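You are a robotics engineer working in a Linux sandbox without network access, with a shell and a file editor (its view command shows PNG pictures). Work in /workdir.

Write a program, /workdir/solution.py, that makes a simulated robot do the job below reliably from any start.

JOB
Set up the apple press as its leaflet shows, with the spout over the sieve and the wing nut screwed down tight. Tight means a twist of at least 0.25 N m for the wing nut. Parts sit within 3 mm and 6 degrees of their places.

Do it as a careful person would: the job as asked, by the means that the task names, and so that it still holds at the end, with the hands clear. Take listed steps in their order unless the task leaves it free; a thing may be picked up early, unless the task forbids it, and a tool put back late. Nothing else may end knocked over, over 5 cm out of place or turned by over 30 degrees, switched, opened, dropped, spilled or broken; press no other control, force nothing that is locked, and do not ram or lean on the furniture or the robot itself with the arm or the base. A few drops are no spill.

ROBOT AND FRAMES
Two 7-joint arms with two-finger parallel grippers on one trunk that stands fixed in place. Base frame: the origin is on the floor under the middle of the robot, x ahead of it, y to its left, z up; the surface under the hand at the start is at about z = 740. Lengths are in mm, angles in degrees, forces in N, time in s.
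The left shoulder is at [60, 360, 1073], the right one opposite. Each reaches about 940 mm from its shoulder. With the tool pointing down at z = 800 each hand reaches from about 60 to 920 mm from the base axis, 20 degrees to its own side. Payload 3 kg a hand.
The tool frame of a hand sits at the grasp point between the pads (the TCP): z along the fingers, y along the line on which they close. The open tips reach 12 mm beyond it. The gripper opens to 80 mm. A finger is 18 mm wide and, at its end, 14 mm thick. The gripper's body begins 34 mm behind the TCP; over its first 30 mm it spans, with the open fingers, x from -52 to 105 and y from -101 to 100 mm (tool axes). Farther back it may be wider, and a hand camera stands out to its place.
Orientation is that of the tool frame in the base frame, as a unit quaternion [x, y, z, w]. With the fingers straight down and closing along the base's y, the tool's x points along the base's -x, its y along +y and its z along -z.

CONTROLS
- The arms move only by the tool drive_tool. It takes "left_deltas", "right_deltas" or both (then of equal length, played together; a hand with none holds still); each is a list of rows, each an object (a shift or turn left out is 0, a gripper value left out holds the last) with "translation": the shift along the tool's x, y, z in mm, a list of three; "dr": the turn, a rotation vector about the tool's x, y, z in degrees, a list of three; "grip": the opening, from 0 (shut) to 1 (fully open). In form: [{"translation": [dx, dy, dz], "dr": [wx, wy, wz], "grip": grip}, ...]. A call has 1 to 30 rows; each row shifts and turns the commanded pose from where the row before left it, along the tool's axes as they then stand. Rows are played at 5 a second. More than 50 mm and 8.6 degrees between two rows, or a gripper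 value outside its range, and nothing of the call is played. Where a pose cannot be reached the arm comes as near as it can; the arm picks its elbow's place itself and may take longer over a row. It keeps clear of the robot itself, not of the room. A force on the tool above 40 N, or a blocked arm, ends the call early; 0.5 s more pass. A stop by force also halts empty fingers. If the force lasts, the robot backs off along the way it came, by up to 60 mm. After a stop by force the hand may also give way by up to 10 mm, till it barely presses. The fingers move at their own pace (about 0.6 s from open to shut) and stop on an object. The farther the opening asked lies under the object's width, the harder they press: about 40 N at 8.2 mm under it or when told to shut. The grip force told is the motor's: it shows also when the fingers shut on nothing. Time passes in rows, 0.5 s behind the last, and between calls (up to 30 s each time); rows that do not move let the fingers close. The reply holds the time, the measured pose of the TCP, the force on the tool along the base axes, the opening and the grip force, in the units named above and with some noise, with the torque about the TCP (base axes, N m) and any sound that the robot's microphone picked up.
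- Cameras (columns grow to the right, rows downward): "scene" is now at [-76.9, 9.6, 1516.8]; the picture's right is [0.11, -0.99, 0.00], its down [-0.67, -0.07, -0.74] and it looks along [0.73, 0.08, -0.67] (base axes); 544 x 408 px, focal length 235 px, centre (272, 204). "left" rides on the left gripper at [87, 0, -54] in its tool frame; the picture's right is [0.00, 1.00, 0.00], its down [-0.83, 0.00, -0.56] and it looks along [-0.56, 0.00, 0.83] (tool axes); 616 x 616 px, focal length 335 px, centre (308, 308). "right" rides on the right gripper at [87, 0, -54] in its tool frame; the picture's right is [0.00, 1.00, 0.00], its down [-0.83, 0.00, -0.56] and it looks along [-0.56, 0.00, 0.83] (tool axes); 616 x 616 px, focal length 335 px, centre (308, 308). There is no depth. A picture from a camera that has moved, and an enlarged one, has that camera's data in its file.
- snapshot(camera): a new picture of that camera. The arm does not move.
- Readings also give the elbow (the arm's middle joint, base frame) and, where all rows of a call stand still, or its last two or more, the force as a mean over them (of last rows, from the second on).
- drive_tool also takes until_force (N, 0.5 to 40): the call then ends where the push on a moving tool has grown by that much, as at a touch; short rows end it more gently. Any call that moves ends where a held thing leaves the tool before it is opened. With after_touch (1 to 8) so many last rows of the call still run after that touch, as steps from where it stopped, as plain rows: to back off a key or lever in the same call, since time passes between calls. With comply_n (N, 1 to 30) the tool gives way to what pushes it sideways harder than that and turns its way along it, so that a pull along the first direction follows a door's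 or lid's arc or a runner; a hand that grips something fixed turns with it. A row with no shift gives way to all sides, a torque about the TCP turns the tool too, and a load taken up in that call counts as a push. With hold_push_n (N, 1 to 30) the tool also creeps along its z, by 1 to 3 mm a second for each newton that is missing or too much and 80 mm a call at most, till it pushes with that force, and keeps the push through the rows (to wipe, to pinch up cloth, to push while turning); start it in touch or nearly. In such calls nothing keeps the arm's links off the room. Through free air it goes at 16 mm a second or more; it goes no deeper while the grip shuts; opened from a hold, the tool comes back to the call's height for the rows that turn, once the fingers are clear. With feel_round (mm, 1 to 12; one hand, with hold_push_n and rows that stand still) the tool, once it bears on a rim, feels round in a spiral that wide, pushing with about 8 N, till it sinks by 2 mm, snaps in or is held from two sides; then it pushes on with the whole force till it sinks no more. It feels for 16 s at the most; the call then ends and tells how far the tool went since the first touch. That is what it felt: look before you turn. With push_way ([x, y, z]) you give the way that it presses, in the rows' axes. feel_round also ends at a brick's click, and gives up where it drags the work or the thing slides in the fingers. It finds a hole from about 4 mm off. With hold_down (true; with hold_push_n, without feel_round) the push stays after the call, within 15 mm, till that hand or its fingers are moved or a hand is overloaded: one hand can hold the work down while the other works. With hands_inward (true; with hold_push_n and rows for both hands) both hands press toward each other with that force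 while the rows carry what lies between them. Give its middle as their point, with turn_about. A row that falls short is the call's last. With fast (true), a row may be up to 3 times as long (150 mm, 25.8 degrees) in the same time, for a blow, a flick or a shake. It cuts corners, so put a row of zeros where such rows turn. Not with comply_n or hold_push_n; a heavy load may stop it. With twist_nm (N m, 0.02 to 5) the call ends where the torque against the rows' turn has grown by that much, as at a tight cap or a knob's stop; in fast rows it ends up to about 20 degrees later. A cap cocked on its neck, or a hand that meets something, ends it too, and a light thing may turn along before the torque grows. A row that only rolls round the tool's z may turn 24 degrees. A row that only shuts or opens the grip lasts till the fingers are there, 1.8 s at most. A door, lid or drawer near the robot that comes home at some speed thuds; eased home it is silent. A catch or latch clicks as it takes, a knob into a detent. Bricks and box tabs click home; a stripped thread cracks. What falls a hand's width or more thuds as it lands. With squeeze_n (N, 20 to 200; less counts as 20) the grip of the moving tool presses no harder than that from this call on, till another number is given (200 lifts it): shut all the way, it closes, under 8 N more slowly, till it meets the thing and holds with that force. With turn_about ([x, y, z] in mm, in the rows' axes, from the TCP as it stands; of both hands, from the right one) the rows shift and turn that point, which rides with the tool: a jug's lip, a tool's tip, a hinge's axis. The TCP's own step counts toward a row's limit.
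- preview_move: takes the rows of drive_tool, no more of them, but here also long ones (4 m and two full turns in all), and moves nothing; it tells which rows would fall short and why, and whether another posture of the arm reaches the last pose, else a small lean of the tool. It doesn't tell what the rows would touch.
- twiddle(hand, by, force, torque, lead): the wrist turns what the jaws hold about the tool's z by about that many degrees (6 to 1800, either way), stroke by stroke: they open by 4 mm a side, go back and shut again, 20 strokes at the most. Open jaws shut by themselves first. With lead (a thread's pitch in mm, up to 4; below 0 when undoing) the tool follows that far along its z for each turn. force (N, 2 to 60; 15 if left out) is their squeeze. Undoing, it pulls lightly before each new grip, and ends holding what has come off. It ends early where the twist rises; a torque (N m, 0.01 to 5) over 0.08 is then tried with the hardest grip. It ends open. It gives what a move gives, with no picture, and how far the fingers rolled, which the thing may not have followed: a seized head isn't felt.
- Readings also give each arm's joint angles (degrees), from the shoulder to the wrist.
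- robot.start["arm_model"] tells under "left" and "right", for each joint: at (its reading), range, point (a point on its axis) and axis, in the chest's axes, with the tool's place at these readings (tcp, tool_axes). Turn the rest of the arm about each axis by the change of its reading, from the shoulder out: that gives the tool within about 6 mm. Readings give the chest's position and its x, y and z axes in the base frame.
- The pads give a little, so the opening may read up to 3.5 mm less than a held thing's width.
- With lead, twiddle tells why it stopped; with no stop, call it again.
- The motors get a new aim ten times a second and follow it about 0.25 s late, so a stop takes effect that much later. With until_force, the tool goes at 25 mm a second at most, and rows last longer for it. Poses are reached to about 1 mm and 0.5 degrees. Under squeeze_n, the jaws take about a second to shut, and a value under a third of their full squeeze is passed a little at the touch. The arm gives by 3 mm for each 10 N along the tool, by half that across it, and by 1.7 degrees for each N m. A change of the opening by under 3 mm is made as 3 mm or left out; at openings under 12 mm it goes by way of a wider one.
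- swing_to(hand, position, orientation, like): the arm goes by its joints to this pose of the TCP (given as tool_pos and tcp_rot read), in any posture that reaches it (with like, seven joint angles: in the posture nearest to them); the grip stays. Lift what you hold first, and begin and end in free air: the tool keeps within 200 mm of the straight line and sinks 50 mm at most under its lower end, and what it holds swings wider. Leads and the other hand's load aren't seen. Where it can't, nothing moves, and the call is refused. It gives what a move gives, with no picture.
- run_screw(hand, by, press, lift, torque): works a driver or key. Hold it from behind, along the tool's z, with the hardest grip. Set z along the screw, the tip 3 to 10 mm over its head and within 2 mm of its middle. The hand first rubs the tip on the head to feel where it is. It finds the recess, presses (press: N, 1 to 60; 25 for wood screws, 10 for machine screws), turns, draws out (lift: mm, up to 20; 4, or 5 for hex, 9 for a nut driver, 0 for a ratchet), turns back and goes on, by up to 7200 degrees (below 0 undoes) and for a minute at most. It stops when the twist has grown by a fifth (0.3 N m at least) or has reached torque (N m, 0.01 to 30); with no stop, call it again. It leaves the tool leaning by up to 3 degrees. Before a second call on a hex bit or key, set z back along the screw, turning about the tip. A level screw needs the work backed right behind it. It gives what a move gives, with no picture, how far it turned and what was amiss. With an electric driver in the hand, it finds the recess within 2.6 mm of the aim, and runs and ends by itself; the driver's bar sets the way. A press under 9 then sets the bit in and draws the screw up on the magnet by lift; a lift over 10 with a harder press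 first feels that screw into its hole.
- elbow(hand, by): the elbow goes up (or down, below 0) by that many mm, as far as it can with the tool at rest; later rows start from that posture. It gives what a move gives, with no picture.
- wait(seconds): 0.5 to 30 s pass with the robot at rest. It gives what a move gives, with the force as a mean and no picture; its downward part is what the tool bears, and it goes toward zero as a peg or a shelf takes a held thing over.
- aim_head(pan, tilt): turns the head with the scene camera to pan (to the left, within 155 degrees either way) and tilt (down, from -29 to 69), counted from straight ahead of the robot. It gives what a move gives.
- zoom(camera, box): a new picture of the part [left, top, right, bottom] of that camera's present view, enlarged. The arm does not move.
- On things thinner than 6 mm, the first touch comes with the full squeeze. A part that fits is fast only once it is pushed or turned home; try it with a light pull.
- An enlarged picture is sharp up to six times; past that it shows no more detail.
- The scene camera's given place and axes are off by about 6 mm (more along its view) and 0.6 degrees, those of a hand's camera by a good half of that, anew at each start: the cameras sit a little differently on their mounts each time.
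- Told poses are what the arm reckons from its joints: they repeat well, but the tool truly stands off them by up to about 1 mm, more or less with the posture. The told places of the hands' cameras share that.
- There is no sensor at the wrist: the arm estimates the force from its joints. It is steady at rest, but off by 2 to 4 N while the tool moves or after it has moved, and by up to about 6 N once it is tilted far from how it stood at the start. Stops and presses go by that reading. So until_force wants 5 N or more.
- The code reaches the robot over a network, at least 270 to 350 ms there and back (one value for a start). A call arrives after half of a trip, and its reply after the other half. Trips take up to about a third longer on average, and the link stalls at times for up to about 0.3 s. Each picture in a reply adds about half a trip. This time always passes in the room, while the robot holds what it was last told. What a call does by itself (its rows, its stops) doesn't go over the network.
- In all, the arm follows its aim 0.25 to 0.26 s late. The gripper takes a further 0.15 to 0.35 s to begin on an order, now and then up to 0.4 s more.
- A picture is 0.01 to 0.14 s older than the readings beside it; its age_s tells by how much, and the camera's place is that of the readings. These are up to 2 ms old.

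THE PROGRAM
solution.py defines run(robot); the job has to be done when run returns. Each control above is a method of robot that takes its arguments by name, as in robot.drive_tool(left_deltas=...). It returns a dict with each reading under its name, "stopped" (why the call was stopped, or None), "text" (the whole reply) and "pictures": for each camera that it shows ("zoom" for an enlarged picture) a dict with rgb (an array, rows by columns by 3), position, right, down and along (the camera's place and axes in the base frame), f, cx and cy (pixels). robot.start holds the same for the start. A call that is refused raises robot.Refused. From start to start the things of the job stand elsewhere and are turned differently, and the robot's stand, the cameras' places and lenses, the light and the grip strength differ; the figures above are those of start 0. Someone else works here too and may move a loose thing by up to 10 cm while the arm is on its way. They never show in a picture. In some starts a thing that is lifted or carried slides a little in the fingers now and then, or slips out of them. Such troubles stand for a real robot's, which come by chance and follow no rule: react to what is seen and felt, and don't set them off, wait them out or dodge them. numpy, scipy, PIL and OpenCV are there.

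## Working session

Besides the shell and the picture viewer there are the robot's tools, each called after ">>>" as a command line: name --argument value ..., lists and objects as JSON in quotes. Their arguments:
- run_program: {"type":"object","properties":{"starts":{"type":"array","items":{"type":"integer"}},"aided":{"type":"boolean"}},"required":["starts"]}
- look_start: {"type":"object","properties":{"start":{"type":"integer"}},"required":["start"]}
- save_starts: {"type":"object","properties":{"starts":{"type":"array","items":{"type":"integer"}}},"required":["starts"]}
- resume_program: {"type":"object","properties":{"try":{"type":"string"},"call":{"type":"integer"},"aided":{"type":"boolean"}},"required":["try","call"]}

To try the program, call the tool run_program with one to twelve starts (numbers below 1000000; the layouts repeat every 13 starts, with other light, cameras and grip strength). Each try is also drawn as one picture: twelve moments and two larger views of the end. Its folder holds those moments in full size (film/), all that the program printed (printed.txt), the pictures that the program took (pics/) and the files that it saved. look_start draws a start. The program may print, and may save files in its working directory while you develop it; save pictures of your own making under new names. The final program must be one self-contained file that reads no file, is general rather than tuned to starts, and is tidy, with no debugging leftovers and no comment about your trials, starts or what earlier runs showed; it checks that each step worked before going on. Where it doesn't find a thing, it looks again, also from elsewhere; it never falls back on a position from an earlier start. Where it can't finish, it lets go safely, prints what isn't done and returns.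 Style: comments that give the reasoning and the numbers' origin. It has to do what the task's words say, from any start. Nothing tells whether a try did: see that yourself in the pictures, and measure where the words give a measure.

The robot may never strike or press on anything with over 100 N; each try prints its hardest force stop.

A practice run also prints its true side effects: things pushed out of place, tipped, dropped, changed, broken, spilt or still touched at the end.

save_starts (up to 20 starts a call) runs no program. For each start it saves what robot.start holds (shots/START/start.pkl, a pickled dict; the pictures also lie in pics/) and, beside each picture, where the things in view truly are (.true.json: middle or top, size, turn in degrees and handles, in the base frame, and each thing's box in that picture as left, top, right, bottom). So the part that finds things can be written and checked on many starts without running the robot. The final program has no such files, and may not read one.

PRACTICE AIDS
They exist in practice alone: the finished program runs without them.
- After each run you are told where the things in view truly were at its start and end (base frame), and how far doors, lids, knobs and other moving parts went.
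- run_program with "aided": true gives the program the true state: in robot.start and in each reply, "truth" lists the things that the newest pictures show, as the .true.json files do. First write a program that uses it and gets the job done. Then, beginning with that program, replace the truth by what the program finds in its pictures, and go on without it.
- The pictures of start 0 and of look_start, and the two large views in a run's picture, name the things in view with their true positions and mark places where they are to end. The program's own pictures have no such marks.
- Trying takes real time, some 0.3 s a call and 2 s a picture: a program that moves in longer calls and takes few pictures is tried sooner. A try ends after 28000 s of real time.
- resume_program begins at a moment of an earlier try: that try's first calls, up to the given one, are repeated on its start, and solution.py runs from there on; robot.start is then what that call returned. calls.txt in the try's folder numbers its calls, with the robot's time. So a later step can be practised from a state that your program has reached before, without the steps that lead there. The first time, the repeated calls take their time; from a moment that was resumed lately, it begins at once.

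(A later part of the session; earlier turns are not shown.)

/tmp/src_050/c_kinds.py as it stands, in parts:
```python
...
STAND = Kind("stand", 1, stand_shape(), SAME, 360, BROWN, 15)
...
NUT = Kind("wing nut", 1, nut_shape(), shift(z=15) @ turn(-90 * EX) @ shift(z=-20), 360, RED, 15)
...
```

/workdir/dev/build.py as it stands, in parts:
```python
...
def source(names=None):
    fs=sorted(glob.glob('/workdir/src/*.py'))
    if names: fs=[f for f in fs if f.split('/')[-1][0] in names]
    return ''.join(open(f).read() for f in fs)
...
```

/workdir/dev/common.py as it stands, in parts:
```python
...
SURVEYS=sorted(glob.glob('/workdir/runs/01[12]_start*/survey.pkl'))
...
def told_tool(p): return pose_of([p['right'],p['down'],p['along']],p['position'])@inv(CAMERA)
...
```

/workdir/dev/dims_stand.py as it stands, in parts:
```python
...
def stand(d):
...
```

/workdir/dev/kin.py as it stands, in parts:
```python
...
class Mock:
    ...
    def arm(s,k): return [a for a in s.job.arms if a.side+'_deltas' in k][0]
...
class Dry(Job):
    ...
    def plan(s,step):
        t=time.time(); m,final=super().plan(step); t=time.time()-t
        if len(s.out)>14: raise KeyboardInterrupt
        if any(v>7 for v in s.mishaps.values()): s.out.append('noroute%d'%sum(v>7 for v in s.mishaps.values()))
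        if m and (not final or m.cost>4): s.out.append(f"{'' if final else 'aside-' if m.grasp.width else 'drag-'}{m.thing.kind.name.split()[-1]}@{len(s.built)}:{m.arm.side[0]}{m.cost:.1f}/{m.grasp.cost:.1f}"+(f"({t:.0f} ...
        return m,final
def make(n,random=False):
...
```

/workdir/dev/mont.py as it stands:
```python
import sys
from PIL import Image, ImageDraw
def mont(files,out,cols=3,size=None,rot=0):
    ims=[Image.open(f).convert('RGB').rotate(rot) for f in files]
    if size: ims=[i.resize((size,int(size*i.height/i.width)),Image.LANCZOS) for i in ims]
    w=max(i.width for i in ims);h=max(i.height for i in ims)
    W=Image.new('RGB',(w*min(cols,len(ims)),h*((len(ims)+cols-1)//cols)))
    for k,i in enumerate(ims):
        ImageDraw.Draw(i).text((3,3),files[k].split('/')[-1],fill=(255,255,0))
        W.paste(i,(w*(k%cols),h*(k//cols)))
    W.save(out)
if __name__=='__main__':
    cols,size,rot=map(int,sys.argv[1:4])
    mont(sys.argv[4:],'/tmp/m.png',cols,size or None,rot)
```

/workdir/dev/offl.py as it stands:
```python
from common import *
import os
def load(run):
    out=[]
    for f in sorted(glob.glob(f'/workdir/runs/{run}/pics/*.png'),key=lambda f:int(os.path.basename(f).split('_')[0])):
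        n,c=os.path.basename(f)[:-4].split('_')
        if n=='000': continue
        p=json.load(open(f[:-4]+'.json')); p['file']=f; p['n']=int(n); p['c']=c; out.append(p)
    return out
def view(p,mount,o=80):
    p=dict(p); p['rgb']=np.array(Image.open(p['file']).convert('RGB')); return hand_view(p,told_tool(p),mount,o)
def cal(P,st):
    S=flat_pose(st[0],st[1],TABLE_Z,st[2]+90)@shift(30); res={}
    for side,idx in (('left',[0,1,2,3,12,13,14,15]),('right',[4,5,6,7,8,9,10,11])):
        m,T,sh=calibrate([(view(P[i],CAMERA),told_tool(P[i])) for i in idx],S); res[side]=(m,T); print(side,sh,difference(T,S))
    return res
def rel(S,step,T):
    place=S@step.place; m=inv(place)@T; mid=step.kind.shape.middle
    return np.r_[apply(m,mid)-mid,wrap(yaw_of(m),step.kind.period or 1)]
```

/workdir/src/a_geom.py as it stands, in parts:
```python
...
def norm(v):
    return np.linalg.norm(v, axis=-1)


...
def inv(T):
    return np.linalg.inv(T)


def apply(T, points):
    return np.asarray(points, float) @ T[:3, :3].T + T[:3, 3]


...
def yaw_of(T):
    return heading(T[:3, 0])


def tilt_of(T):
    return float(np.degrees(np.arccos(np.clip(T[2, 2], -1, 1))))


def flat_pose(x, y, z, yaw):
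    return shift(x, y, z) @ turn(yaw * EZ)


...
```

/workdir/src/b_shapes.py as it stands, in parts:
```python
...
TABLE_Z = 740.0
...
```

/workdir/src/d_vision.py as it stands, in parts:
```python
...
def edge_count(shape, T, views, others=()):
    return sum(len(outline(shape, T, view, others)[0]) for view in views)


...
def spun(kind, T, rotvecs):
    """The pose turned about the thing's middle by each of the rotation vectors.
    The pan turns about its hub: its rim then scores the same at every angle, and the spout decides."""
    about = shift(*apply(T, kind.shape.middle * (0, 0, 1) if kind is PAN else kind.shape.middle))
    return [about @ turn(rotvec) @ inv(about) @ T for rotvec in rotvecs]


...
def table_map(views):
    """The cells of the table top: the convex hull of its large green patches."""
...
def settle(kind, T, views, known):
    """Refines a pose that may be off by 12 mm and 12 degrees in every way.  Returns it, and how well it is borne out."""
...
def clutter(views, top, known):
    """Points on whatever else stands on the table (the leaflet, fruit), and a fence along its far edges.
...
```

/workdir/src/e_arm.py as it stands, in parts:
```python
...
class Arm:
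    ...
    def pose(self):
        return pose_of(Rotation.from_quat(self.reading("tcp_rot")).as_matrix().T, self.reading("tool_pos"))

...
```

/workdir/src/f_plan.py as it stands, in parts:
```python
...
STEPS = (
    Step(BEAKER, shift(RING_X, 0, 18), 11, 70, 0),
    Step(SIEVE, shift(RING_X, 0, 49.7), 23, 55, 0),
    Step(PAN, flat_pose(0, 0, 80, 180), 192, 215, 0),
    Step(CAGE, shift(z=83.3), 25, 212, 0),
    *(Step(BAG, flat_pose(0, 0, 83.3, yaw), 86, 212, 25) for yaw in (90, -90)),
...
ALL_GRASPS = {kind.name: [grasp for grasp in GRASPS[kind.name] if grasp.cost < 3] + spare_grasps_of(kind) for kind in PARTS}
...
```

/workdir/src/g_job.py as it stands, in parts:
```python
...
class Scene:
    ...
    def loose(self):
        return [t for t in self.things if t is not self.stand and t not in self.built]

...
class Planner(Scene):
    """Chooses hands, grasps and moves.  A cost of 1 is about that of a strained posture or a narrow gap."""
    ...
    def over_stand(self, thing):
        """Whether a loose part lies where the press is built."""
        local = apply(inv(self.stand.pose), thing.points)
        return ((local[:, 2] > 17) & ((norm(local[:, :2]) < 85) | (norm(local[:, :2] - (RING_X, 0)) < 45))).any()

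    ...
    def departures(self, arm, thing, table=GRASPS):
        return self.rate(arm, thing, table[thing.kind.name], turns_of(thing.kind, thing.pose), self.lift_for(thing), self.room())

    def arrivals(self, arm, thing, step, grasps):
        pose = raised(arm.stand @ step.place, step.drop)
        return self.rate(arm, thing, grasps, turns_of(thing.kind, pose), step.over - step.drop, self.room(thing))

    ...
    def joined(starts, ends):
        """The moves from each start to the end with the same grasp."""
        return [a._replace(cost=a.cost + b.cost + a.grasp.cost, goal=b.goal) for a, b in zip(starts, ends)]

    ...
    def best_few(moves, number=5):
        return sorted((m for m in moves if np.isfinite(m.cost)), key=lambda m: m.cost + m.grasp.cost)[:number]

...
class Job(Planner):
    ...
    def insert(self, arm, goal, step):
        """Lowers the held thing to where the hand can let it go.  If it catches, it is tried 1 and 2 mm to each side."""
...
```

```bash
cd /workdir; sed -n 1,215p src/f_plan.py; cat src/c_kinds.py; ls dev/x_*; cat dev/x_drop.py dev/x_run.py
```

```text
# ======================================================================================
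# Grasps, the leaflet's steps, and the choice of hand, grasp and route.
# ======================================================================================
# `pose` is the tool's in the part's frame, `gap` the air beside each open finger.  The hand comes straight down,
# but for the last `back`, which it goes along its fingers.  With no width, the fingertips are on the part or `beside` it.
Grasp = namedtuple("Grasp", "pose width gap cost back beside", defaults=[0.0, False])


def backed(T, back, lift=0.0):
    return raised(T @ shift(z=-back), lift)


def pinch(x, y, tips, angle, lean, width, cost=0.0, gap=5.0, floor=3.0):
    """A grasp from above with the pads' middle over (x, y) and the fingertips at the height `tips`, but their
    corners not under `floor`.  The camera is toward `angle`, and the hand leans away from it."""
    T = turn((angle - 180) * EZ) @ turn(lean * EY) @ DOWN
    tips = max(tips, floor + 8.75 * abs(T[2, 0]))  # a finger is 17.5 wide and reaches 12 beyond the TCP
    T[:3, 3] = x - 3 * T[0, 2], y - 3 * T[1, 2], tips - 12 * T[2, 2]
    return Grasp(T, width, gap, cost + (lean / 60) ** 2)


def opening_for(grasp):
    return min(grasp.width + 2 * grasp.gap, FULL_OPENING)


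def grasps_of(kind):
    """The ways to hold a part.  Beside the spindle only some leave room for the gripper's body (202 long, 38 thick):
    the planner finds out which.  Costly ones hold less well and serve to bring a part within reach."""
    leans, both = (-40, -30, -15, 0, 15, 25, 35, 45), (0, 180)
    if kind is BEAKER:
        return [pinch(0, 0, 35, 0, lean, 56) for lean in leans]
    if kind is SIEVE:  # by the collar, above the beaker's rim
        return [pinch(0, 0, 19.5, 0, lean, 58) for lean in leans]
    if kind is PLATE:
        return [pinch(0, 0, 0, 0, lean, 30, floor=9) for lean in leans]
    if kind is CAGE:  # by the wall; the body has to lean past the spindle and still clear the rim
        return [pinch(58.8, side * -2, 69, side * 90, lean, 8, gap=7) for side in (1, -1) for lean in (42, 48)]
    if kind is PAN:  # by the rim between the lugs; by the spout, its weight may turn it between the pads
        return [pinch(*arc(75.3, at, at, 1)[0], 0, at + side, lean, 3.3, gap=6, floor=6)
                for at in (70, 90, 110, 160, 180, 200, 250, 270, 290) for side in (90, -90) for lean in (0, 25, 40, 47)]
    if kind is BAG:  # from the flat side to the round one, or else by a tip, with one finger in the notch
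        return ([pinch(x, 25.7, 0, angle, lean, 48, 0.01 * abs(x), floor=58)
                 for x in (-27, -23, 23, 27) for angle in both for lean in leans] +
                [pinch(x, y, 54, side * 90, side * lean, 41.5, 3.0, gap=3.9)
                 for x in (-31.7, 31.7) for side in (1, -1) for lean, y in ((15, -5), (28, -5.5), (42, -6))])
    if kind is BOARD:  # by the batten, across or end to end
        return ([pinch(x, 29.25, 0, angle, lean, 16, 0.01 * abs(x), floor=16.5)
                 for x in (-24, 0, 24) for angle in both for lean in leans] +
                [pinch(0, 29.25, 0, angle, lean, 68, 0.2, floor=16.5) for angle in (90, -90) for lean in leans])
    if kind is BLOCK:
        return [pinch(x, 0, 0, 0, lean, 20, 0.01 * abs(x), gap=4.5) for x in (-32, -26, 0, 26, 32) for lean in leans]
    # The nut lies on its side.  A wing is taken from its sloping lower edge to the corner opposite (19.4 degrees
    # off the axis), which leaves the hole free.
    lying = [pinch(side * 30.7, 7.15, 6.5, angle + side * 19.4, lean, 27) for side in (1, -1) for angle in both for lean in leans]
    return [grasp._replace(pose=inv(NUT.rest) @ grasp.pose) for grasp in lying]


def spare_grasps_of(kind):
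    """Grasps from all sides, for a part that has fallen over."""
    def all_round(point, axis, width, gap=4.0):
        across = EX if axis[2] else np.cross(axis, EZ)
        closing = pose_of([across, axis, np.cross(across, axis)], point)
        return [Grasp(closing @ turn(angle * EY) @ turn(roll * EZ) @ shift(z=-3), width, gap, 1.0, 45.0)
                for angle in range(0, 360, 15) for roll in ((0, 180) if kind.period else (0,))]

    lines = {
        BEAKER.name: [((0, 0, z), EY, 56) for z in (15, 25, 35)],
        SIEVE.name: [((0, 0, 22), EY, 58), ((0, 0, 3), EY, 47)],
        PAN.name: [((89, 0, z), EY, 24) for z in (7, 15)] + [((x, y, 14), axis, 3.3, 6.0) for x, y, axis in
                                                             ((0, 75.3, EY), (0, -75.3, EY), (-75.3, 0, EX))],
        CAGE.name: [((58.8, 0, z), EX, 8) for z in (6, 74)],
        BAG.name: [((x, 25.7, z), EY, 48) for x in (-25, 25) for z in (14, 36, 58)] +
                  [((0, y, 36), EZ, 72) for y in (22, 38)],
        BOARD.name: [((x, 25, 7), EY, 48) for x in (-25, 25)] + [((x, y, 7), EZ, 14) for x, y in ((-44, 10), (0, 48), (44, 10))] +
                    [((x, 29.25, 25), EY, 16) for x in (-24, 24)] + [((0, y, 25.7), EX, 68) for y in (21, 37.5)],
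        BLOCK.name: [((x, 0, 10), axis, 20) for x in (0, 32) for axis in (EY, EZ)],
        PLATE.name: [((0, 0, 2.5), EY, 76, 2.0), ((0, 0, 14), EY, 30), ((28, 0, 3), EZ, 6)],
        NUT.name: [((0, 0, z), EY, 30) for z in (12, 22)] + [((x, 0, 27), EY, 7.2) for x in (-31, 31)] +
                  [((0, 0, -2), turn(rocked * EZ)[:3, 0], 30) for rocked in (-17, 0, 17)] + [((0, 0, 15), EZ, 30)],
    }
    return [grasp for line in lines[kind.name] for grasp in all_round(*line)]


def presses_at(tops, pose):
    """The shut fingers just over these points, to shove a part at this pose where no grasp fits."""
    leans = [(0, 0), *itertools.product((20, 32, 44), (0, -30, 30, -60, 60, 180)), (20, 90), (20, -90), (32, 150), (32, -150)]
    presses = []
    for top, angle, (lean, roll) in itertools.product(tops, range(0, 360, 15), leans):
        T = turn(angle * EZ) @ turn(lean * EY) @ DOWN @ turn(roll * EZ)
        lowest = np.r_[-np.sign(T[2, :2].round(6)) * (8.75, 14), 12]  # the fingertips' face, edge or corner that touches
        T[:3, 3] = top + 2 * EZ - apply(T, lowest)
        presses.append(Grasp(inv(pose) @ T, 0, 0, (lean / 60) ** 2 + abs(roll) / 60))
    return presses


# The leaflet's steps, part by part.  `place` is in the stand's frame; the heights add up from the parts' sizes.  `entry`
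# is how far above its place a part is still clear of what it has to go into, `over` of everything.  A bag ends 8 below
# the cage's rim, where no finger fits, and so slides the last `drop` by itself.  The nut slips 9 onto the spindle
# before its thread takes.
Step = namedtuple("Step", "kind place entry over drop")
STEPS = (
    Step(BEAKER, shift(RING_X, 0, 18), 11, 70, 0),
    Step(SIEVE, shift(RING_X, 0, 49.7), 23, 55, 0),
    Step(PAN, flat_pose(0, 0, 80, 180), 192, 215, 0),
    Step(CAGE, shift(z=83.3), 25, 212, 0),
    *(Step(BAG, flat_pose(0, 0, 83.3, yaw), 86, 212, 25) for yaw in (90, -90)),
    *(Step(BOARD, flat_pose(0, 0, 155.2, yaw), 20, 140, 0) for yaw in (90, -90)),
    *(Step(BLOCK, shift(0, y, 187.2), 8, 108, 0) for y in (23, -23)),
    *(Step(BLOCK, flat_pose(x, 0, 207.2, 90), 8, 88, 0) for x in (23, -23)),
    Step(PLATE, shift(z=227.2), 44, 68, 0),
    Step(NUT, shift(z=257), 15, 39, 0),
)
LOOK_HEIGHT = 90.0  # from so far above its grasp, the hand's camera has a whole part in view
HOVER = 45.0  # from so far above the table, a carried part is lowered by touch
BACK_OFF = 50.0  # a hand that points sideways leaves a part backward, by so much


class Thing:
    def __init__(self, kind, pose=None):
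        self.kind, self.pose = kind, pose

    @property
    def points(self):
        return apply(self.pose, self.kind.shape.skin)

    @property
    def middle(self):
        return apply(self.pose, self.kind.shape.middle)

    @property
    def fallen(self):
        return slant(self.kind, self.pose) > FALLEN


def over_table(T, boxes):
    """How high each of these boxes, in the frame T, is above the table."""
    return (boxes * T[2, :3]).min(1).sum(1) + T[2, 3] - TABLE_Z


class Room:
    """What is in the way, as points, and the cells of the table top."""

    def __init__(self, points, top=None):
        self.points, self.tree, self.top = points, cKDTree(points), top

    @cached_property
    def edge_map(self):
        inside = ndimage.distance_transform_edt(np.pad(self.top, 1))[1:-1, 1:-1]
        return CELL * (inside - ndimage.distance_transform_edt(~self.top))

    def inside_edge(self, points):
        """How far inside the table's edge the points are."""
        cells = (points[:, :2] - (AREA[0][0], AREA[1][0])) / CELL
        return ndimage.map_coordinates(self.edge_map, cells.T, order=1, mode="nearest")

    def around_hand(self, T, opening):
        """The air (mm) around the fingers and around the rest of the gripper."""
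        boxes = hand_boxes(opening)
        near = self.points[self.tree.query_ball_point(apply(T, (15, 0, -50)), 175)]
        local = apply(inv(T), near)[:, None]
        air = norm(np.maximum(np.maximum(boxes[:, 0] - local, local - boxes[:, 1]), 0)).min(0, initial=60.0)
        air = np.minimum(air, over_table(T, boxes))
        return air[6:].min(), air[:6].min()

    def air_on_way(self, T, grasp, lift):
        """The least air around the fingers and the gripper on the way to this grasp at T from `lift` above,
        or None if it is too little."""
        way = [backed(T, back) for back in np.arange(0, grasp.back, 10)]
        way += [backed(T, grasp.back, height) for height in [h for h in (0, 12, 30, 55, 85, 120, 160) if h < lift] + [lift]]
        fingers, body = np.inf, np.inf
        for pose in way:
            fingers, body = np.minimum((fingers, body), self.around_hand(pose, opening_for(grasp)))
            if fingers < 0.8 or body < 3:
                return None
        return fingers, body

    def around_arm(self, arm, q):
        middles, radii = arm.spheres(q)
        return (np.minimum(self.tree.query(middles)[0], middles[..., 2] - TABLE_Z) - radii).min(1)

    def around_points(self, points):
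        return min(self.tree.query(points, distance_upper_bound=60)[0].min(), points[:, 2].min() - TABLE_Z)


def clear_of(kind, grasps):
    """Those grasps with which the hand can come straight down on a resting part without touching it."""
    rest = raised(kind.rest, TABLE_Z)
    room = Room(apply(rest, kind.shape.skin))
    return [grasp for grasp in grasps if room.air_on_way(rest @ grasp.pose, grasp, LOOK_HEIGHT)]


GRASPS = {kind.name: clear_of(kind, grasps_of(kind)) for kind in PARTS}
# The hold in a bag's notch is too shallow to pull on.
ALL_GRASPS = {kind.name: [grasp for grasp in GRASPS[kind.name] if grasp.cost < 3] + spare_grasps_of(kind) for kind in PARTS}
PRESSES = {BLOCK.name: presses_at([(0, 0, 20), (32, 0, 20)], BLOCK.rest),
           BOARD.name: presses_at([(0, 29.25, 32), (-40, 12, 14), (40, 12, 14), (0, 46, 14)], BOARD.rest),
           NUT.name: presses_at([(0, 0, 30)], NUT.rest),
           BAG.name: presses_at([(0, 34, 72)], BAG.rest)}
# To turn a bag in the cage, both fingertips are pressed on its top, along a chord 29 from the spindle.  An oblique
# chord lets the gripper's body lean past the spindle on the far side, but it is shorter and gives less leverage.
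WIDE_PRESSES = [pinch(*apply(turn(side * angle * EZ), (side * along, 29, 0))[:2], 0, way * 90 + side * angle, -way * lean,
                      width=0, cost=(44 - opening) / 10, gap=opening / 2, floor=74)
                for angle, along, opening in ((0, 0, 44), (25, 0, 44), (35, 4, 36), (45, 8, 28), (55, 11, 20))
                for side in (1, -1) for way in (1, -1) for lean in (32, 40, 47)]
# To slide the cage, its wall is taken square to the middle, or it would swivel as the pads close; if need be, above the bags.
RIM_HOLDS = [pinch(58.8, side * -0.4, tips, side * 90, lean, 8, cost, gap=7)
             for tips, cost in ((69, 0.0), (80, 3.0)) for side in (1, -1) for lean in (44, 48)]


def turns_of(kind, pose):
    """The poses, turned about its own axis, at which a part looks and serves as at this one."""
    if kind is NUT:
        angles = np.arange(0, 360, 15) if np.array_equal(pose[2, :3].round(3), EZ) else [0]
    else:
        angles = np.arange(0, 360, kind.period or 15)
# A kind of thing.  `rest` is its pose when it lies on the table, `period` the turn after which it looks the
# same (0: round).  `colour` bounds its redness, blueness and lightness (logarithms, against the table's green);
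# that colour is looked for in the level cut at the height `cut`.
Kind = namedtuple("Kind", "name count shape rest period colour cut")
BROWN = ((0.33, -0.32, -0.7), (0.62, 0.0, 0.6))
RED = ((0.58, -0.02, -0.8), (1.5, 0.3, 0.6))
STAND = Kind("stand", 1, stand_shape(), SAME, 360, BROWN, 15)
PAN = Kind("drip pan", 1, pan_shape(), SAME, 360, RED, 12)
CAGE = Kind("cage", 1, cage_shape(), SAME, 18, ((0.17, -0.35, -0.8), (0.46, 0.0, 0.8)), 45)
BAG = Kind("pulp bag", 2, bag_shape(), SAME, 360, ((0.09, -0.18, 0.1), (0.29, 0.2, 1.2)), 45)
BOARD = Kind("half-moon board", 2, board_shape(), SAME, 360, BROWN, 10)
BLOCK = Kind("block", 4, block_shape(), SAME, 180, ((0.17, -0.3, -0.1), (0.39, 0.04, 0.9)), 12)
PLATE = Kind("pressure plate", 1, plate_shape(), SAME, 0, ((0.08, 0.1, -1.2), (0.22, 0.27, -0.05)), 5)
NUT = Kind("wing nut", 1, nut_shape(), shift(z=15) @ turn(-90 * EX) @ shift(z=-20), 360, RED, 15)
SIEVE = Kind("sieve", 1, sieve_shape(), SAME, 0, ((0.08, -1.2, -0.3), (0.4, -0.2, 0.9)), 23)
BEAKER = Kind("beaker", 1, beaker_shape(), SAME, 0, ((-0.06, 0.035, 0.08), (0.14, 0.2, 0.8)), 4)
# Large things come first, so that a piece of one isn't taken for a small thing of the same colour.
PARTS = (PAN, CAGE, BAG, BOARD, BLOCK, PLATE, NUT, SIEVE, BEAKER)
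TABLE_COLOUR = ((-0.08, -0.05, -0.9), (0.085, 0.075, 0.4))
LEAFLET_COLOUR = ((0.06, -0.05, -0.1), (0.26, 0.2, 1.3))
LEAFLET_SHAPE = Shape().solid(np.array([(-96.5, 0), (96.5, 0), (0, 265)]), -210, 210, turn(90 * EX))  # a tent of card


def lean_of(kind, T):
    """By how much a thing is tilted from the way it rests on the table."""
    return tilt_of(T @ inv(kind.rest))


def righted(kind, T):
    """Of the poses in which a thing looks as at T, the one that is tilted least."""
    flips = {BLOCK.name: [angle * EX for angle in (90, 180, 270)], CAGE.name: [180 * EX], NUT.name: [180 * EZ]}
    about = shift(*kind.shape.middle)
    alike = [T] + [T @ about @ turn(flip) @ inv(about) for flip in flips.get(kind.name, ())]
    return min(alike, key=lambda pose: lean_of(kind, pose))


def slant(kind, T):
    """How far a thing is from resting as it should."""
    return lean_of(kind, righted(kind, T))


FALLEN = 25.0  # a thing that slants by more has fallen over; the nut rocks by 16 between its wings
TIPS = np.array([SAME] + [turn((x, y, 0)) for x, y in arc(3.0, count=72)])


def toppled(kind, T):
    """The attitude that a thing tips into from T: it goes the way that lowers its centre most."""
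    points = kind.shape.skin - kind.shape.skin.mean(0)
    for _ in range(40):
        tries = TIPS @ T
        T = tries[(points @ tries[:, 2, :3].T).min(0).argmax()]
    return T


dev/x_drop.py
dev/x_log.py
dev/x_nut.py
dev/x_one.py
dev/x_pan.py
dev/x_run.py
dev/x_stand.py
dev/x_survey.py
dev/x_t.py
dev/x_turn.py
RESUME=None
# practice only: lets go of carried things at a random point of their way, to exercise the recovery
CHANCE=0.55; DROPPED=Counter(); RNG=[None]
_play=Arm.play
def play(self,rows,opening=None,rest=0,**options):
    if RNG[0] is None: RNG[0]=np.random.default_rng(int(abs(self.link.robot.start['left_tool_pos'][0])*10)+NCALL[0])
    if self.held and len(rows)>7 and not options and not DROPPED[id(self.held)] and CARRY[0]:
        DROPPED[id(self.held)]+=1
        if RNG[0].random()<CHANCE:
            k=int(RNG[0].integers(1,len(rows))); held=self.held; self.held=None
            rows=rows[:k+3]; rows[k]['grip']=min(1,(self.opening+14)/80)
            _play(self,rows); log('== DROP',held.kind.name,k,self.pose[:3,3]); _play(self,[],0,1); self.held=held
            raise Trouble(f"a {held.kind.name} slipped out of the fingers")
    return _play(self,rows,opening,rest,**options)
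Arm.play=play
CARRY=[False]
_fr=Scene.follow_route
def follow_route(self,*a,**k):
    CARRY[0]=True
    try: return _fr(self,*a,**k)
    finally: CARRY[0]=False
Scene.follow_route=follow_route
_run=run
def run(robot):
    try:
        if RESUME:
            job=load_state(robot,RESUME); job.assemble(); job.withdraw()
        else: _run(robot)
    except Exception:
        log(traceback.format_exc()); print(traceback.format_exc()[-300:])
    log('== end cpu',round(time.process_time()))
RESUME=None
_run=run
def run(robot):
    try:
        if RESUME:
            job=load_state(robot,RESUME); job.assemble(); job.withdraw()
        else: _run(robot)
    except Exception:
        log(traceback.format_exc()); print(traceback.format_exc()[-300:])
    log('== end cpu',round(time.process_time()))
```

```bash
cd /workdir; cat dev/x_log.py; cat > dev/k1035.py <<'E'
import sys; sys.argv=sys.argv[:1]
src=open('/workdir/dev/kin.py').read().split("if __name__")[0]; exec(src)
def setup(lay):
    for n in range(13):
        f=SURVEYS[n]
        if int(f.split('start')[1].split('/')[0])%13==lay: return make(n)
def build(job,upto):
    for step in STEPS[:upto]:
        t=[t for t in job.loose() if t.kind is step.kind][0]; t.pose=job.stand.pose@step.place; job.built.append(t)
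job=setup(1035%13); build(job,13); print(job.stand.pose[:3,3],yaw_of(job.stand.pose))
nut=job.loose()[0]; nut.pose=flat_pose(667,144,TABLE_Z,yaw_of(job.stand.pose))
t=time.time(); m,final=Planner.plan(job,STEPS[13]); print(time.time()-t,final,m.cost,m.arm.side,m.grasp[1:],(m.goal-m.source)[:3,3]); T=m.source@m.grasp.pose; print(T.round(2))
print('local',apply(inv(job.stand.pose),nut.middle))
for f in ('778_left','783_left'):
    p=json.load(open(f'/workdir/runs/081_start1035/pics/{f}.json')); print(told_tool(p).round(2))
E
OMP_NUM_THREADS=1 python3 dev/k1035.py 2>&1 | tail -30; grep -n "def nut_shape" -A16 src/b_shapes.py; grep -n "def stand_shape" -A14 src/b_shapes.py
```

```text
import re,pickle,time,os,traceback
np.set_printoptions(precision=2,suppress=True,linewidth=200)
LOG=open('log.txt','w'); NCALL=[0]; JOB=[None]; TRUTH=[None]; os.makedirs('fits',exist_ok=True)
def log(*a): print(*a,file=LOG,flush=True)
_call=Link.call
def call(self,control,**k):
    r=_call(self,control,**k); NCALL[0]+=1
    side='left' if ('left_deltas' in k or 'left' in (k.get('camera'),k.get('hand'))) else 'right'
    for p in r.get('pictures',{}).values(): p['_n']=NCALL[0]
    if r.get('truth') and control in('snapshot','zoom'): TRUTH[0]=r['truth']; pickle.dump(r['truth'],open(f'fits/{NCALL[0]:04d}_truth.pkl','wb'))
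    if control in('snapshot','zoom'): log(f"{NCALL[0]:4d} {control} {side} {k.get('box','')}"); return r
    o={a:b for a,b in k.items() if not a.endswith('deltas')}; R=self.readings
    log(f"{NCALL[0]:4d} t={R['clock']:.0f} {control[:5]} {side[0]} n={len(k.get(side+'_deltas',[]))} {o or ''} p={R[side+'_tool_pos']} F={R[side+'_wrist_force']} M={R[side+'_ft_torque']} o={R[side+'_opening']} g={R[side+'_grasp_force']} q7={R[side+'_joint angles'][6]} q={R[side+'_joint angles'][:3]}",'STOP '+r['stopped'][:70] if r.get('stopped') else '',['sound '+l for l in r['text'].split('\n') if re.search('sound|thud|heard|click|crack',l)] or '')
    return r
Link.call=call
ALLK={k.name:k for k in (STAND,)+PARTS}
_fit=fit
def fit(shape,T,views,spread,others=(),frame=None,**k):
    X,share=_fit(shape,T,views,spread,others,frame,**k)
    name=[n for n,kk in ALLK.items() if kk.shape is shape]; name=name[0].split()[-1] if name else 'x'
    if len(views)==1:
        F=SAME if frame is None else frame; d=difference(X,T); d=np.r_[d[:3]@F[:3,:3],d[3:]@F[:3,:3]]
        log(f"     fit {name} share={share:.2f} d={d} at={X[:3,3]} yaw={yaw_of(X):.1f} tilt={tilt_of(X):.1f}")
        v=views[0]; im=np.clip(v.rgb-25,0,255).astype(np.uint8).copy()
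        P,n,w,dr=outline(shape,X,v,others)
        for p,ww in zip(v.project(P),w): cv2.circle(im,tuple((p*16).astype(int)),12,(0,255,255) if ww>0.41 else (255,0,255),-1,cv2.LINE_AA,4)
        tag=f'fits/{NCALL[0]:04d}_{name}'; tag+='b' if os.path.exists(tag+'.jpg') else ''
        if NCALL[0]>43:
            cv2.imwrite(tag+'.jpg',im[::-1,::-1,::-1])
            pickle.dump(dict(pose=v.pose,f=v.f,centre=v.centre,free=np.packbits(v.free),X=X,T=T,frame=frame,share=share,others=[([n for n,kk in ALLK.items() if kk.shape is sh][0],P) for sh,P in others],pic=getattr(v,'pic',None)),open(tag+'.pkl','wb'))
    return X,share
def save_state(job):
    st=dict(things=[(t.kind.name,t.pose) for t in job.things],built=[job.things.index(t) for t in job.built],move=job.move and (job.arms.index(job.move.arm),job.things.index(job.move.thing)),top=job.top,clutter=job.clutter,
        arms=[(a.mount,a.offset,a.stand,job.things.index(a.held) if a.held else None,a.grasp and tuple(a.grasp),a.grip) for a in job.arms],
        start=job.link.robot.start if False else START[0],readings={k:v for k,v in job.link.readings.items() if k not in('pictures','truth')},n=NCALL[0])
    pickle.dump(st,open(f'state_{NCALL[0]}.pkl','wb')); log('STATE',NCALL[0])
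START=[None]
class Shim:
    def __init__(s,robot,start): s._r=robot; s.start=start
    def __getattr__(s,n): return getattr(s._r,n)
def load_state(robot,path):
    st=pickle.load(open(path,'rb')); START[0]=st['start']; NCALL[0]=st['n']
    job=Job(Shim(robot,st['start'])); job.link.readings.update(st['readings']); job.link.readings.update({k:v for k,v in robot.start.items() if k!='pictures'})
    job.things=[Thing(ALLK[n],T) for n,T in st['things']]; job.built=[job.things[k] for k in st['built']]
    if st['move']: job.move=Move(0,job.arms[st['move'][0]],job.things[st['move'][1]],None,None,None)
    job.stand=job.things[0]; job.top,job.clutter=st['top'],st['clutter']
    for a,(m,o,s,h,g,gr) in zip(job.arms,st['arms']):
        a.mount,a.offset,a.stand,a.grip=m,o,s,gr; a.held=None if h is None else job.things[h]; a.grasp=g and Grasp(*g)
    return job
def wrap_method(name,before=None):
    f=getattr(Job,name)
    def g(self,*a,**k):
        if START[0] is None:
            START[0]=dict(self.link.robot.start); START[0]['pictures']={c:{**p,'rgb':np.zeros(p['rgb'].shape[:2]+(0,),np.uint8)} for c,p in START[0]['pictures'].items()}
        if before: before(self,*a,**k)
        try: return f(self,*a,**k)
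        except Trouble as e:
            if not hasattr(e,'seen'): e.seen=1; log('TROUBLE',name,e)
            raise
    setattr(Job,name,g)
def gidx(m):
    for L in (ALL_GRASPS,PRESSES):
        for i,g in enumerate(L.get(m.thing.kind.name,())):
            if g is m.grasp: return i
def lm(tag): return lambda s,m,*a,**k: log(f"== {tag} {m.thing.kind.name} {m.arm.side} g{gidx(m)} cost={m.cost:.1f} from {m.source[:3,3]} yaw {yaw_of(m.source):.0f} to {m.goal[:3,3]} yaw {yaw_of(m.goal):.0f} cpu={time.process_time():.0f}")
wrap_method('advance',lambda s,*a: save_state(s))
wrap_method('take',lm('take')); wrap_method('drag',lm('drag'))
wrap_method('insert',lambda s,arm,goal,*a: log('== put',goal[:3,3],round(yaw_of(goal),1)))
wrap_method('survey'); wrap_method('search',lambda s,t,*a: log('== search',t.kind.name))
_calibrate=calibrate
def calibrate(*a):
    r=_calibrate(*a); log('calib',difference(r[0],CAMERA),r[1][:3,3],yaw_of(r[1]),r[2]); return r

_drive=Arm.drive
def drive(self,poses,*a,**k):
    r=_drive(self,poses,*a,**k)
    if len(poses) and not r: log('     err',difference(self.pose,poses[-1]).round(1))
    return r
Arm.drive=drive

NPIC={}
_vi=View.__init__
def vi(self,picture,*a,**k):
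    _vi(self,picture,*a,**k); self.pic=picture.get('_n'); self.raw=picture['rgb']
View.__init__=vi
wrap_method('screw',lambda s: (save_state(s),log('== screw')))
wrap_method('recover',lambda s: (save_state(s),log('== recover'))); wrap_method('inspect',lambda s: log('== inspect')); wrap_method('lay_down',lambda s,*a: log('== lay_down'))

_inp=Job.in_place
def in_place(self,arm,pose,step):
    if pose is None: log('!! verdict',step.kind.name,'not seen'); return False
    r=_inp(self,arm,pose,step); miss=inv(arm.stand@step.place)@pose; m=step.kind.shape.middle
    log('!! verdict' if not r else '   verdict',step.kind.name,r,(apply(miss,m)-m).round(1),round(wrap(yaw_of(miss),step.kind.period or 1),1),round(tilt_of(miss),1)); return r
Job.in_place=in_place
_ff=find_fallen
def find_fallen(kind,views,spot,known,tilts):
    t=time.process_time(); r=_ff(kind,views,spot,known,tilts)
    log('!! fallen',kind.name,tilts[0],None if r[0] is None else (apply(r[0],kind.shape.middle),round(lean_of(kind,r[0]))),round(r[1],2),f'{time.process_time()-t:.0f}s'); return r
def dumpviews(views): return [(np.clip(v.raw,0,255),v.pose,v.f,v.centre,np.packbits(v.free)) for v in views]
_fa=Scene.find_at
def find_at(self,kind,spot,views,last):
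    pickle.dump(dict(kind=kind.name,last=last,spot=spot,built=[0]*len(self.built),known=[(t.kind.name,t.pose) for t in self.things if t.pose is not None],truth=TRUTH[0],
        views=dumpviews(views)),open(f'find_{NCALL[0]}.pkl','wb'))
    r=_fa(self,kind,spot,views,last); log('!! find_at',kind.name,r is not None and (apply(r,kind.shape.middle),round(lean_of(kind,r)))); return r
Scene.find_at=find_at
_la=Scene.look_around; LAST=[None]
def look_around(self,*a): LAST[0]=_la(self,*a); return LAST[0]
Scene.look_around=look_around
_cf=Scene.confirm
def confirm(self,thing,pose):
    known=[(t.kind.name,t.pose) for t in self.things if t.pose is not None]; r=_cf(self,thing,pose); kind=thing.kind
    pickle.dump(dict(kind=kind.name,last=pose,spot=apply(pose,kind.shape.middle),known=known,truth=TRUTH[0],views=dumpviews(LAST[0][1])),open(f'conf_{NCALL[0]}.pkl','wb'))
    tr=[t for t in TRUTH[0] or [] if kind.name.split()[-1] in t['name']]; tr=tr and min(tr,key=lambda t:norm(t['centre']-apply(pose,kind.shape.middle)))
    log('!! confirm',kind.name,bool(r) and (thing.middle,round(lean_of(kind,thing.pose)),thing.pose[2,:3]),'truth',tr and (tr['centre'],tr.get('tilt'))); return r
Scene.confirm=confirm
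wrap_method('true_bags',lambda s,*a: log('== true_bags'))
_cl=clutter
def clutter(views,top,known):
    r=_cl(views,top,known); log('!! clutter',len(r),int((norm(r[:,:2]-known[0][1][:2,3])<170).sum())); return r
_sth=Scene.still_there
def still_there(self,thing,views):
    r=_sth(self,thing,views)
    if not r: log('!! not there',thing.kind.name,thing.middle)
    return r
Scene.still_there=still_there
wrap_method('follow_stand',lambda s,p: log('!! follow_stand',difference(p@s.stand.pose,s.stand.pose)))
_sn=Job.see_nut
def see_nut(self,*a):
    r=_sn(self,*a); log('   nut height',round(r,1)); return r
Job.see_nut=see_nut
_mf=Job.misfit
def _tu(s):
    pass
_tu0=Job.true_bags
def true_bags(self):
    def mf(arm,pose,step):
        r=_mf(arm,pose,step); miss=inv(arm.stand@step.place)@pose; m=step.kind.shape.middle; seen[step.kind.name+str(id(step)%97)]=f"{(apply(miss,m)-m).round(1)} {wrap(yaw_of(miss),step.kind.period):.1f} {r:.2f}"; return r
    seen={}; self.misfit=mf
    try: _tu0(self)
    finally: del self.misfit; log('!! trued',seen,'checks',self.checks)
Job.true_bags=true_bags
wrap_method('true_pan',lambda s,*a: log('== true_pan'))
_tp0=Job.true_pan
def true_pan(self):
    pan=self.built[-1]; _tp0(self); log('!! pan after',round(wrap(yaw_of(pan.pose)-yaw_of(self.stand.pose)-180),1),'checks',self.checks)
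Job.true_pan=true_pan
[649.    41.48 740.  ] -1.0
29.290831327438354 True 1.0982224530026707 left (7.2, 4.0, 1.0, 45.0, False) [ -18.   -102.52  257.  ]
[[  0.45   0.86  -0.26 683.74]
 [  0.74  -0.52  -0.43 171.86]
 [ -0.5    0.    -0.87 769.6 ]
 [  0.     0.     0.     1.  ]]
local [ 16.21 102.82  20.  ]
[[ -0.64  -0.74  -0.18 646.18]
 [ -0.47   0.57  -0.67 141.28]
 [  0.6   -0.35  -0.72 891.32]
 [  0.     0.     0.     1.  ]]
[[ -0.63  -0.76  -0.17 646.9 ]
 [ -0.49   0.56  -0.67 242.52]
 [  0.6   -0.35  -0.72 875.12]
 [  0.     0.     0.     1.  ]]
103:def nut_shape():
104-    """The wings spread along x."""
105-    s = Shape().solid(arc(15, count=16), 0, 30).circle(14.7, 0, up=-1, step=2).circle(13.8, 29.8, step=2).rod(15, 0, 7)
106-    wing = np.array([(14, 6.9), (40, 16), (40, 40), (26.2, 40), (14, 29.1)])
107-    for angle in (0, 180):
108-        s.slab(wing, -3.6, 3.6, 1.0, turn(angle * EZ) @ turn(90 * EX), step=2.5)
109-    s.edges = s.edges[(norm(s.edges[:, :2]) > 16.5) | (s.edges[:, 12] != 1.0)]  # the wings' roots are in the hub
110-    return s
111-
112-
11:def stand_shape():
12-    s = Shape().solid(rectangle(-150, 90, -85, 85), 0, 18).solid(arc(45), 18, 73).solid(arc(57.75), 73.2, 80)
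13-    s.solid(arc(6, count=8), 80, TIP_Z).rod(6, 100, 190, step=5)
14-    for p, q, normal in (((-134, -83), (74, -83), -EY), ((-134, 83), (74, 83), EY),
15-                         ((-148, -69), (-148, 69), -EX), ((88, -69), (88, 69), EX)):
16-        s.line((*p, 16), (*q, 16), EZ, normal, 2, step=6).line((*p, 5.6), (*q, 5.6), -EZ, normal, 2, step=9)
17-    s.circle(57.75, 80, step=4).circle(57.75, 73.2, up=-1, step=6)
18-    ring = dict(T=shift(RING_X), step=5)
19-    s.circle(28.75, 23.2, out=-1, **ring).circle(32, 23.2, **ring)
20-    return s.circle(32, 18, up=-1, **ring).circle(28.75, 18, up=-1, out=-1, **ring)
21-
22-
23-def beaker_shape():
24-    s = Shape().tube(25.7, 28, 0, 50).solid(arc(26), 0, 3.5).circle(28, 50).circle(25.7, 50, out=-1).circle(28, 3.5, step=5)
25-    s.rod(28, 4, 46, step=8)
```

```bash
cd /workdir; cat > dev/k1035b.py <<'E'
import sys; sys.argv=sys.argv[:1]
sys.path.insert(0,'/workdir/dev')
import offl as O, numpy as np, pickle
P=O.load('081_start1035'); C=O.cal(P,(619,42,-91)); byn={p['n']:p for p in P}
def V(ns,side='left'):
    return [O.view(byn[n],C[byn[n]['c'] if byn[n]['c']!='zoom' else side][0],0 if byn[n]['c']!='right' else 80) for n in ns]
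S=C['left'][1]; known=[(O.STAND.shape,S)]+[(s.kind.shape,S@s.place) for s in O.STEPS[:13]]
views=V([732,735,738,742]); pose=O.flat_pose(667,144,O.TABLE_Z,O.yaw_of(S)); kind=O.NUT
res=[]
for T in O.spun(kind,pose,[0*O.EX,180*pose[:3,0],180*pose[:3,1]]):
    X,m=O.settle(kind,T,views,known); print(m,O.edge_count(kind.shape,X,views),O.tilt_of(X),O.apply(X,kind.shape.middle),O.yaw_of(X)); res.append((m,X))
X=max(res,key=lambda e:e[0])[1]
wide=[O.view(P[i],C['left' if i<4 else 'right'][0]) for i in range(8)]; top=O.table_map(wide)
cl=O.clutter(V([744,746,749,751,754,756,758,760]),top,known+[(kind.shape,X)])
near=cl[O.norm(cl[:,:2]-(667,144))<200]; print(len(cl),len(near),near[:40])
pickle.dump((S,X,top,cl,C),open('/tmp/s1035.pkl','wb'))
E
OMP_NUM_THREADS=1 python3 dev/k1035b.py 2>&1 | tail -50; python3 dev/mont.py 3 420 0 runs/081_start1035/pics/{732,735,738}_zoom.png
```

```text
left 0.9065496679182441 [-0.38 -0.08  0.01  0.    0.   -0.33]
right 0.8630224933464106 [-0.11 -1.88  0.06  0.    0.   -0.46]
0.731999460412203 586 1.5362730923456365 [665.21 141.66 760.3 ] 178.44813741036847
0.0 551 172.85238016720666 [666.94 140.87 748.71] 177.70786880337593
0.0 551 172.82732730436402 [666.93 140.84 748.7 ] 177.66207052766347
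9146 0 []
```

```bash
cd /workdir; cat > dev/k1035.py <<'E'
import sys; sys.argv=sys.argv[:1]
src=open('/workdir/dev/kin.py').read().split("if __name__")[0]; exec(src)
def setup(lay):
    for n in range(13):
        f=SURVEYS[n]
        if int(f.split('start')[1].split('/')[0])%13==lay: return make(n)
def build(job,upto):
    for step in STEPS[:upto]:
        t=[t for t in job.loose() if t.kind is step.kind][0]; t.pose=job.stand.pose@step.place; job.built.append(t)
S,X,top,cl,C=pickle.load(open('/tmp/s1035.pkl','rb'))
job=setup(1035%13); job.stand.pose=S
for a in job.arms: a.stand=S
build(job,13); job.top,job.clutter=top,cl
nut=job.loose()[0]; nut.pose=X; print(X, job.over_stand(nut), nut.fallen, tilt_of(X))
for arm in job.arms:
    d=job.departures(arm,nut,ALL_GRASPS); print(arm.side,[(round(m.cost,1),m.grasp.width) for m in job.best_few(d,10)])
    a=job.arrivals(arm,nut,STEPS[13],ALL_GRASPS[NUT.name]); print('  joined',[(round(m.cost,1),m.grasp.width) for m in job.best_few(job.joined(d,a),10)])
t=time.time(); m,final=Planner.plan(job,STEPS[13]); print(time.time()-t,final,m.cost,m.arm.side,m.grasp[1:],(m.goal-m.source)[:3,3]); T=m.source@m.grasp.pose; print(T.round(2)); print(job.mishaps.values())
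E
OMP_NUM_THREADS=1 python3 dev/k1035.py 2>&1 | tail -30; sed -n 215,305p src/f_plan.py
```

```text
[[ -1.    -0.03   0.01 665.03]
 [  0.03  -1.    -0.03 142.17]
 [  0.01  -0.03   1.   740.31]
 [  0.     0.     0.     1.  ]] False True 1.5362730923456365
left []
  joined []
right []
  joined []
50.403560161590576 False 14.324574731696167 left (0, 0, 1.0377777777777777, 0.0, False) [-30.9   95.11   0.  ]
[[ -0.64  -0.74  -0.18 646.22]
 [ -0.47   0.57  -0.67 141.38]
 [  0.6   -0.35  -0.72 801.39]
 [  0.     0.     0.     1.  ]]
dict_values([])
        angles = np.arange(0, 360, kind.period or 15)
    return [pose @ turn(angle * EZ) for angle in angles]


def rate_grasps(arm, grasps, poses, lift, room):
    """For each grasp: the least cost of having the hand on a part at one of these poses, and up to `lift` above it
    (inf if it can't be had), and the pose at which that cost is met."""
    tools = np.array(poses)[None] @ np.array([grasp.pose for grasp in grasps])[:, None]
    above = raised(tools @ np.array([shift(z=-grasp.back) for grasp in grasps])[:, None], lift)
    costs = np.full(tools.shape[:2], np.inf)
    # The lower the hand is, the less it can lean before the gripper's body lies on the table.
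    likely = tools[..., 2, 2] < np.interp(tools[..., 2, 3] - TABLE_Z, (30, 150), (-0.49, 0.3))
    likely &= (norm(tools[..., :2, 3] - arm.shoulder[:2]) < 930) & (arm.sign * tools[..., 1, 3] > -280)  # off the other hand
    if likely.any():
        stages = [tools[likely], above[likely]]
        if stages[0][:, 2, 2].max() > -0.49:
            stages.append(stages[1] @ shift(z=-BACK_OFF))
        q, strain = arm.chain.postures(np.concatenate(stages))
        low, high = np.split(q, len(stages))[:2]
        air = np.min([room.around_arm(arm, low + wrap(high - low) * part) for part in (0, 0.5, 1)], 0)
        cramp = np.where(air < arm.margin, np.inf, 2 * np.maximum(0, 1 - air / 50) ** 2)
        costs[likely] = strain.reshape(len(stages), -1).max(0) + cramp
    best, best_pose = np.full(len(grasps), np.inf), [poses[0]] * len(grasps)
    for i, grasp in enumerate(grasps):
        for j in np.argsort(costs[i]):
            if costs[i, j] >= best[i]:
                break
            air = room.air_on_way(tools[i, j], grasp, lift)
            cost = costs[i, j] + max(0, 1 - air[0] / 3) ** 2 + 2 * max(0, 1 - air[1] / 16) ** 2 if air else np.inf
            if cost < best[i]:
                best[i], best_pose[i] = cost, poses[j]
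    return best, best_pose


def sweep(A, B, laps=0, bow=(0.0, 0.0, 0.0)):
    """Poses from A to B, a row apart, off the straight line by `bow` in the middle.
    What turns about the vertical does so the short way round, plus `laps`."""
    quaternion = Rotation.from_matrix((B @ inv(A))[:3, :3]).as_quat()
    twist = wrap(2 * np.degrees(np.arctan2(quaternion[2], quaternion[3]))) + 360 * laps
    swing, move, bow = rotvec_of(turn(-twist * EZ) @ B @ inv(A)), B[:3, 3] - A[:3, 3], np.array(bow)
    count = int(max(np.hypot(twist, norm(swing)) / 7.9, np.hypot(norm(move), np.pi * norm(bow)) / 40)) + 1
    poses = []
    for part in np.arange(1, count + 1) / count:
        T = turn(part * twist * EZ) @ turn(part * swing) @ A
        T[:3, 3] = A[:3, 3] + part * move + np.sin(np.pi * part) * bow
        poses.append(T)
    return poses


def find_route(arm, start, q7, goal, opening, room, load=None):
    """Poses that take the hand up, across and down to the goal, or None.  `load` are the points of a held part in
    the tool's frame."""
    def air_at(T):
        return min(*room.around_hand(T, opening), np.inf if load is None else room.around_points(apply(T, load)))

    def roomy(T, ends):
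        """The way across keeps 22 mm of air, since the arm lags and cuts corners; toward a tighter end, down to 8."""
        return air_at(T) > min(22, *(max(8, air - 1) + 0.15 * norm(difference(T, end) * (1, 1, 1, 2, 2, 2)) for end, air in ends))

    def cost(way):
        """Low and short ways come first, and those from which a load that slips would stay on the table."""
        height, bow = way
        risk = 0.0
        if load is not None:
            parts, (a, b) = np.linspace(0, 1, 9)[:, None], (apply(T, load.mean(0)) for T in (start, goal))
            inside = room.inside_edge(a + parts * (b - a) + np.sin(np.pi * parts) * bow)
            risk = np.maximum(np.minimum(120, inside[0] + parts[:, 0] * (inside[-1] - inside[0])) - inside, 0).max()
        return height + 0.6 * norm(bow) + bow[2] / 4 + 8 * risk

    heights = {max(TABLE_Z + z, min(start[2, 3], goal[2, 3])) for z in (0, 95, 130, 190, 260, 330, 400)}
    # A bow toward the shoulder gets round the spindle and keeps a leaning hand within reach; one upward gets over it.
    inward = unit((arm.shoulder - (start + goal)[:3, 3] / 2) * (1, 1, 0))
    aside = unit(np.cross(EZ, goal[:3, 3] - start[:3, 3]))
    bows = [pull * inward + hump * EZ for pull in (0, 130, 260) for hump in (0, 90)] + [by * aside for by in (-160, -80, 80, 160)]
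    for height, bow in sorted(itertools.product(heights, bows), key=cost):
        A, B = (raised(T, max(0.0, height - T[2, 3])) for T in (start, goal))
        ends = [(T, air_at(T)) for T in (A, B)]
        for laps in (0, -1, 1) if min(air for _, air in ends) > 8 else ():
            up, across, down = sweep(start, A), sweep(A, B, laps, bow), sweep(B, goal)
            if not all(roomy(T, ends) for T in across) or not all(min(room.around_hand(T, opening)) > 0.5 for T in down):
                continue
            way = up + across + down
            q, strain = arm.chain.postures(np.array(way))
            q[:, 6] = np.unwrap(np.r_[q7, q[:, 6]], period=360)[1:]
            if q[len(up):, 6].min() < arm.chain.low[6] + 6 or q[len(up):, 6].max() > arm.chain.high[6] - 6:
                continue
            smooth = np.abs(np.diff(q, axis=0)).max() < 40
            if smooth and np.isfinite(strain[len(up):]).all() and room.around_arm(arm, q[len(up):]).min() > arm.margin - 5:
                return way
            break
    return None
```

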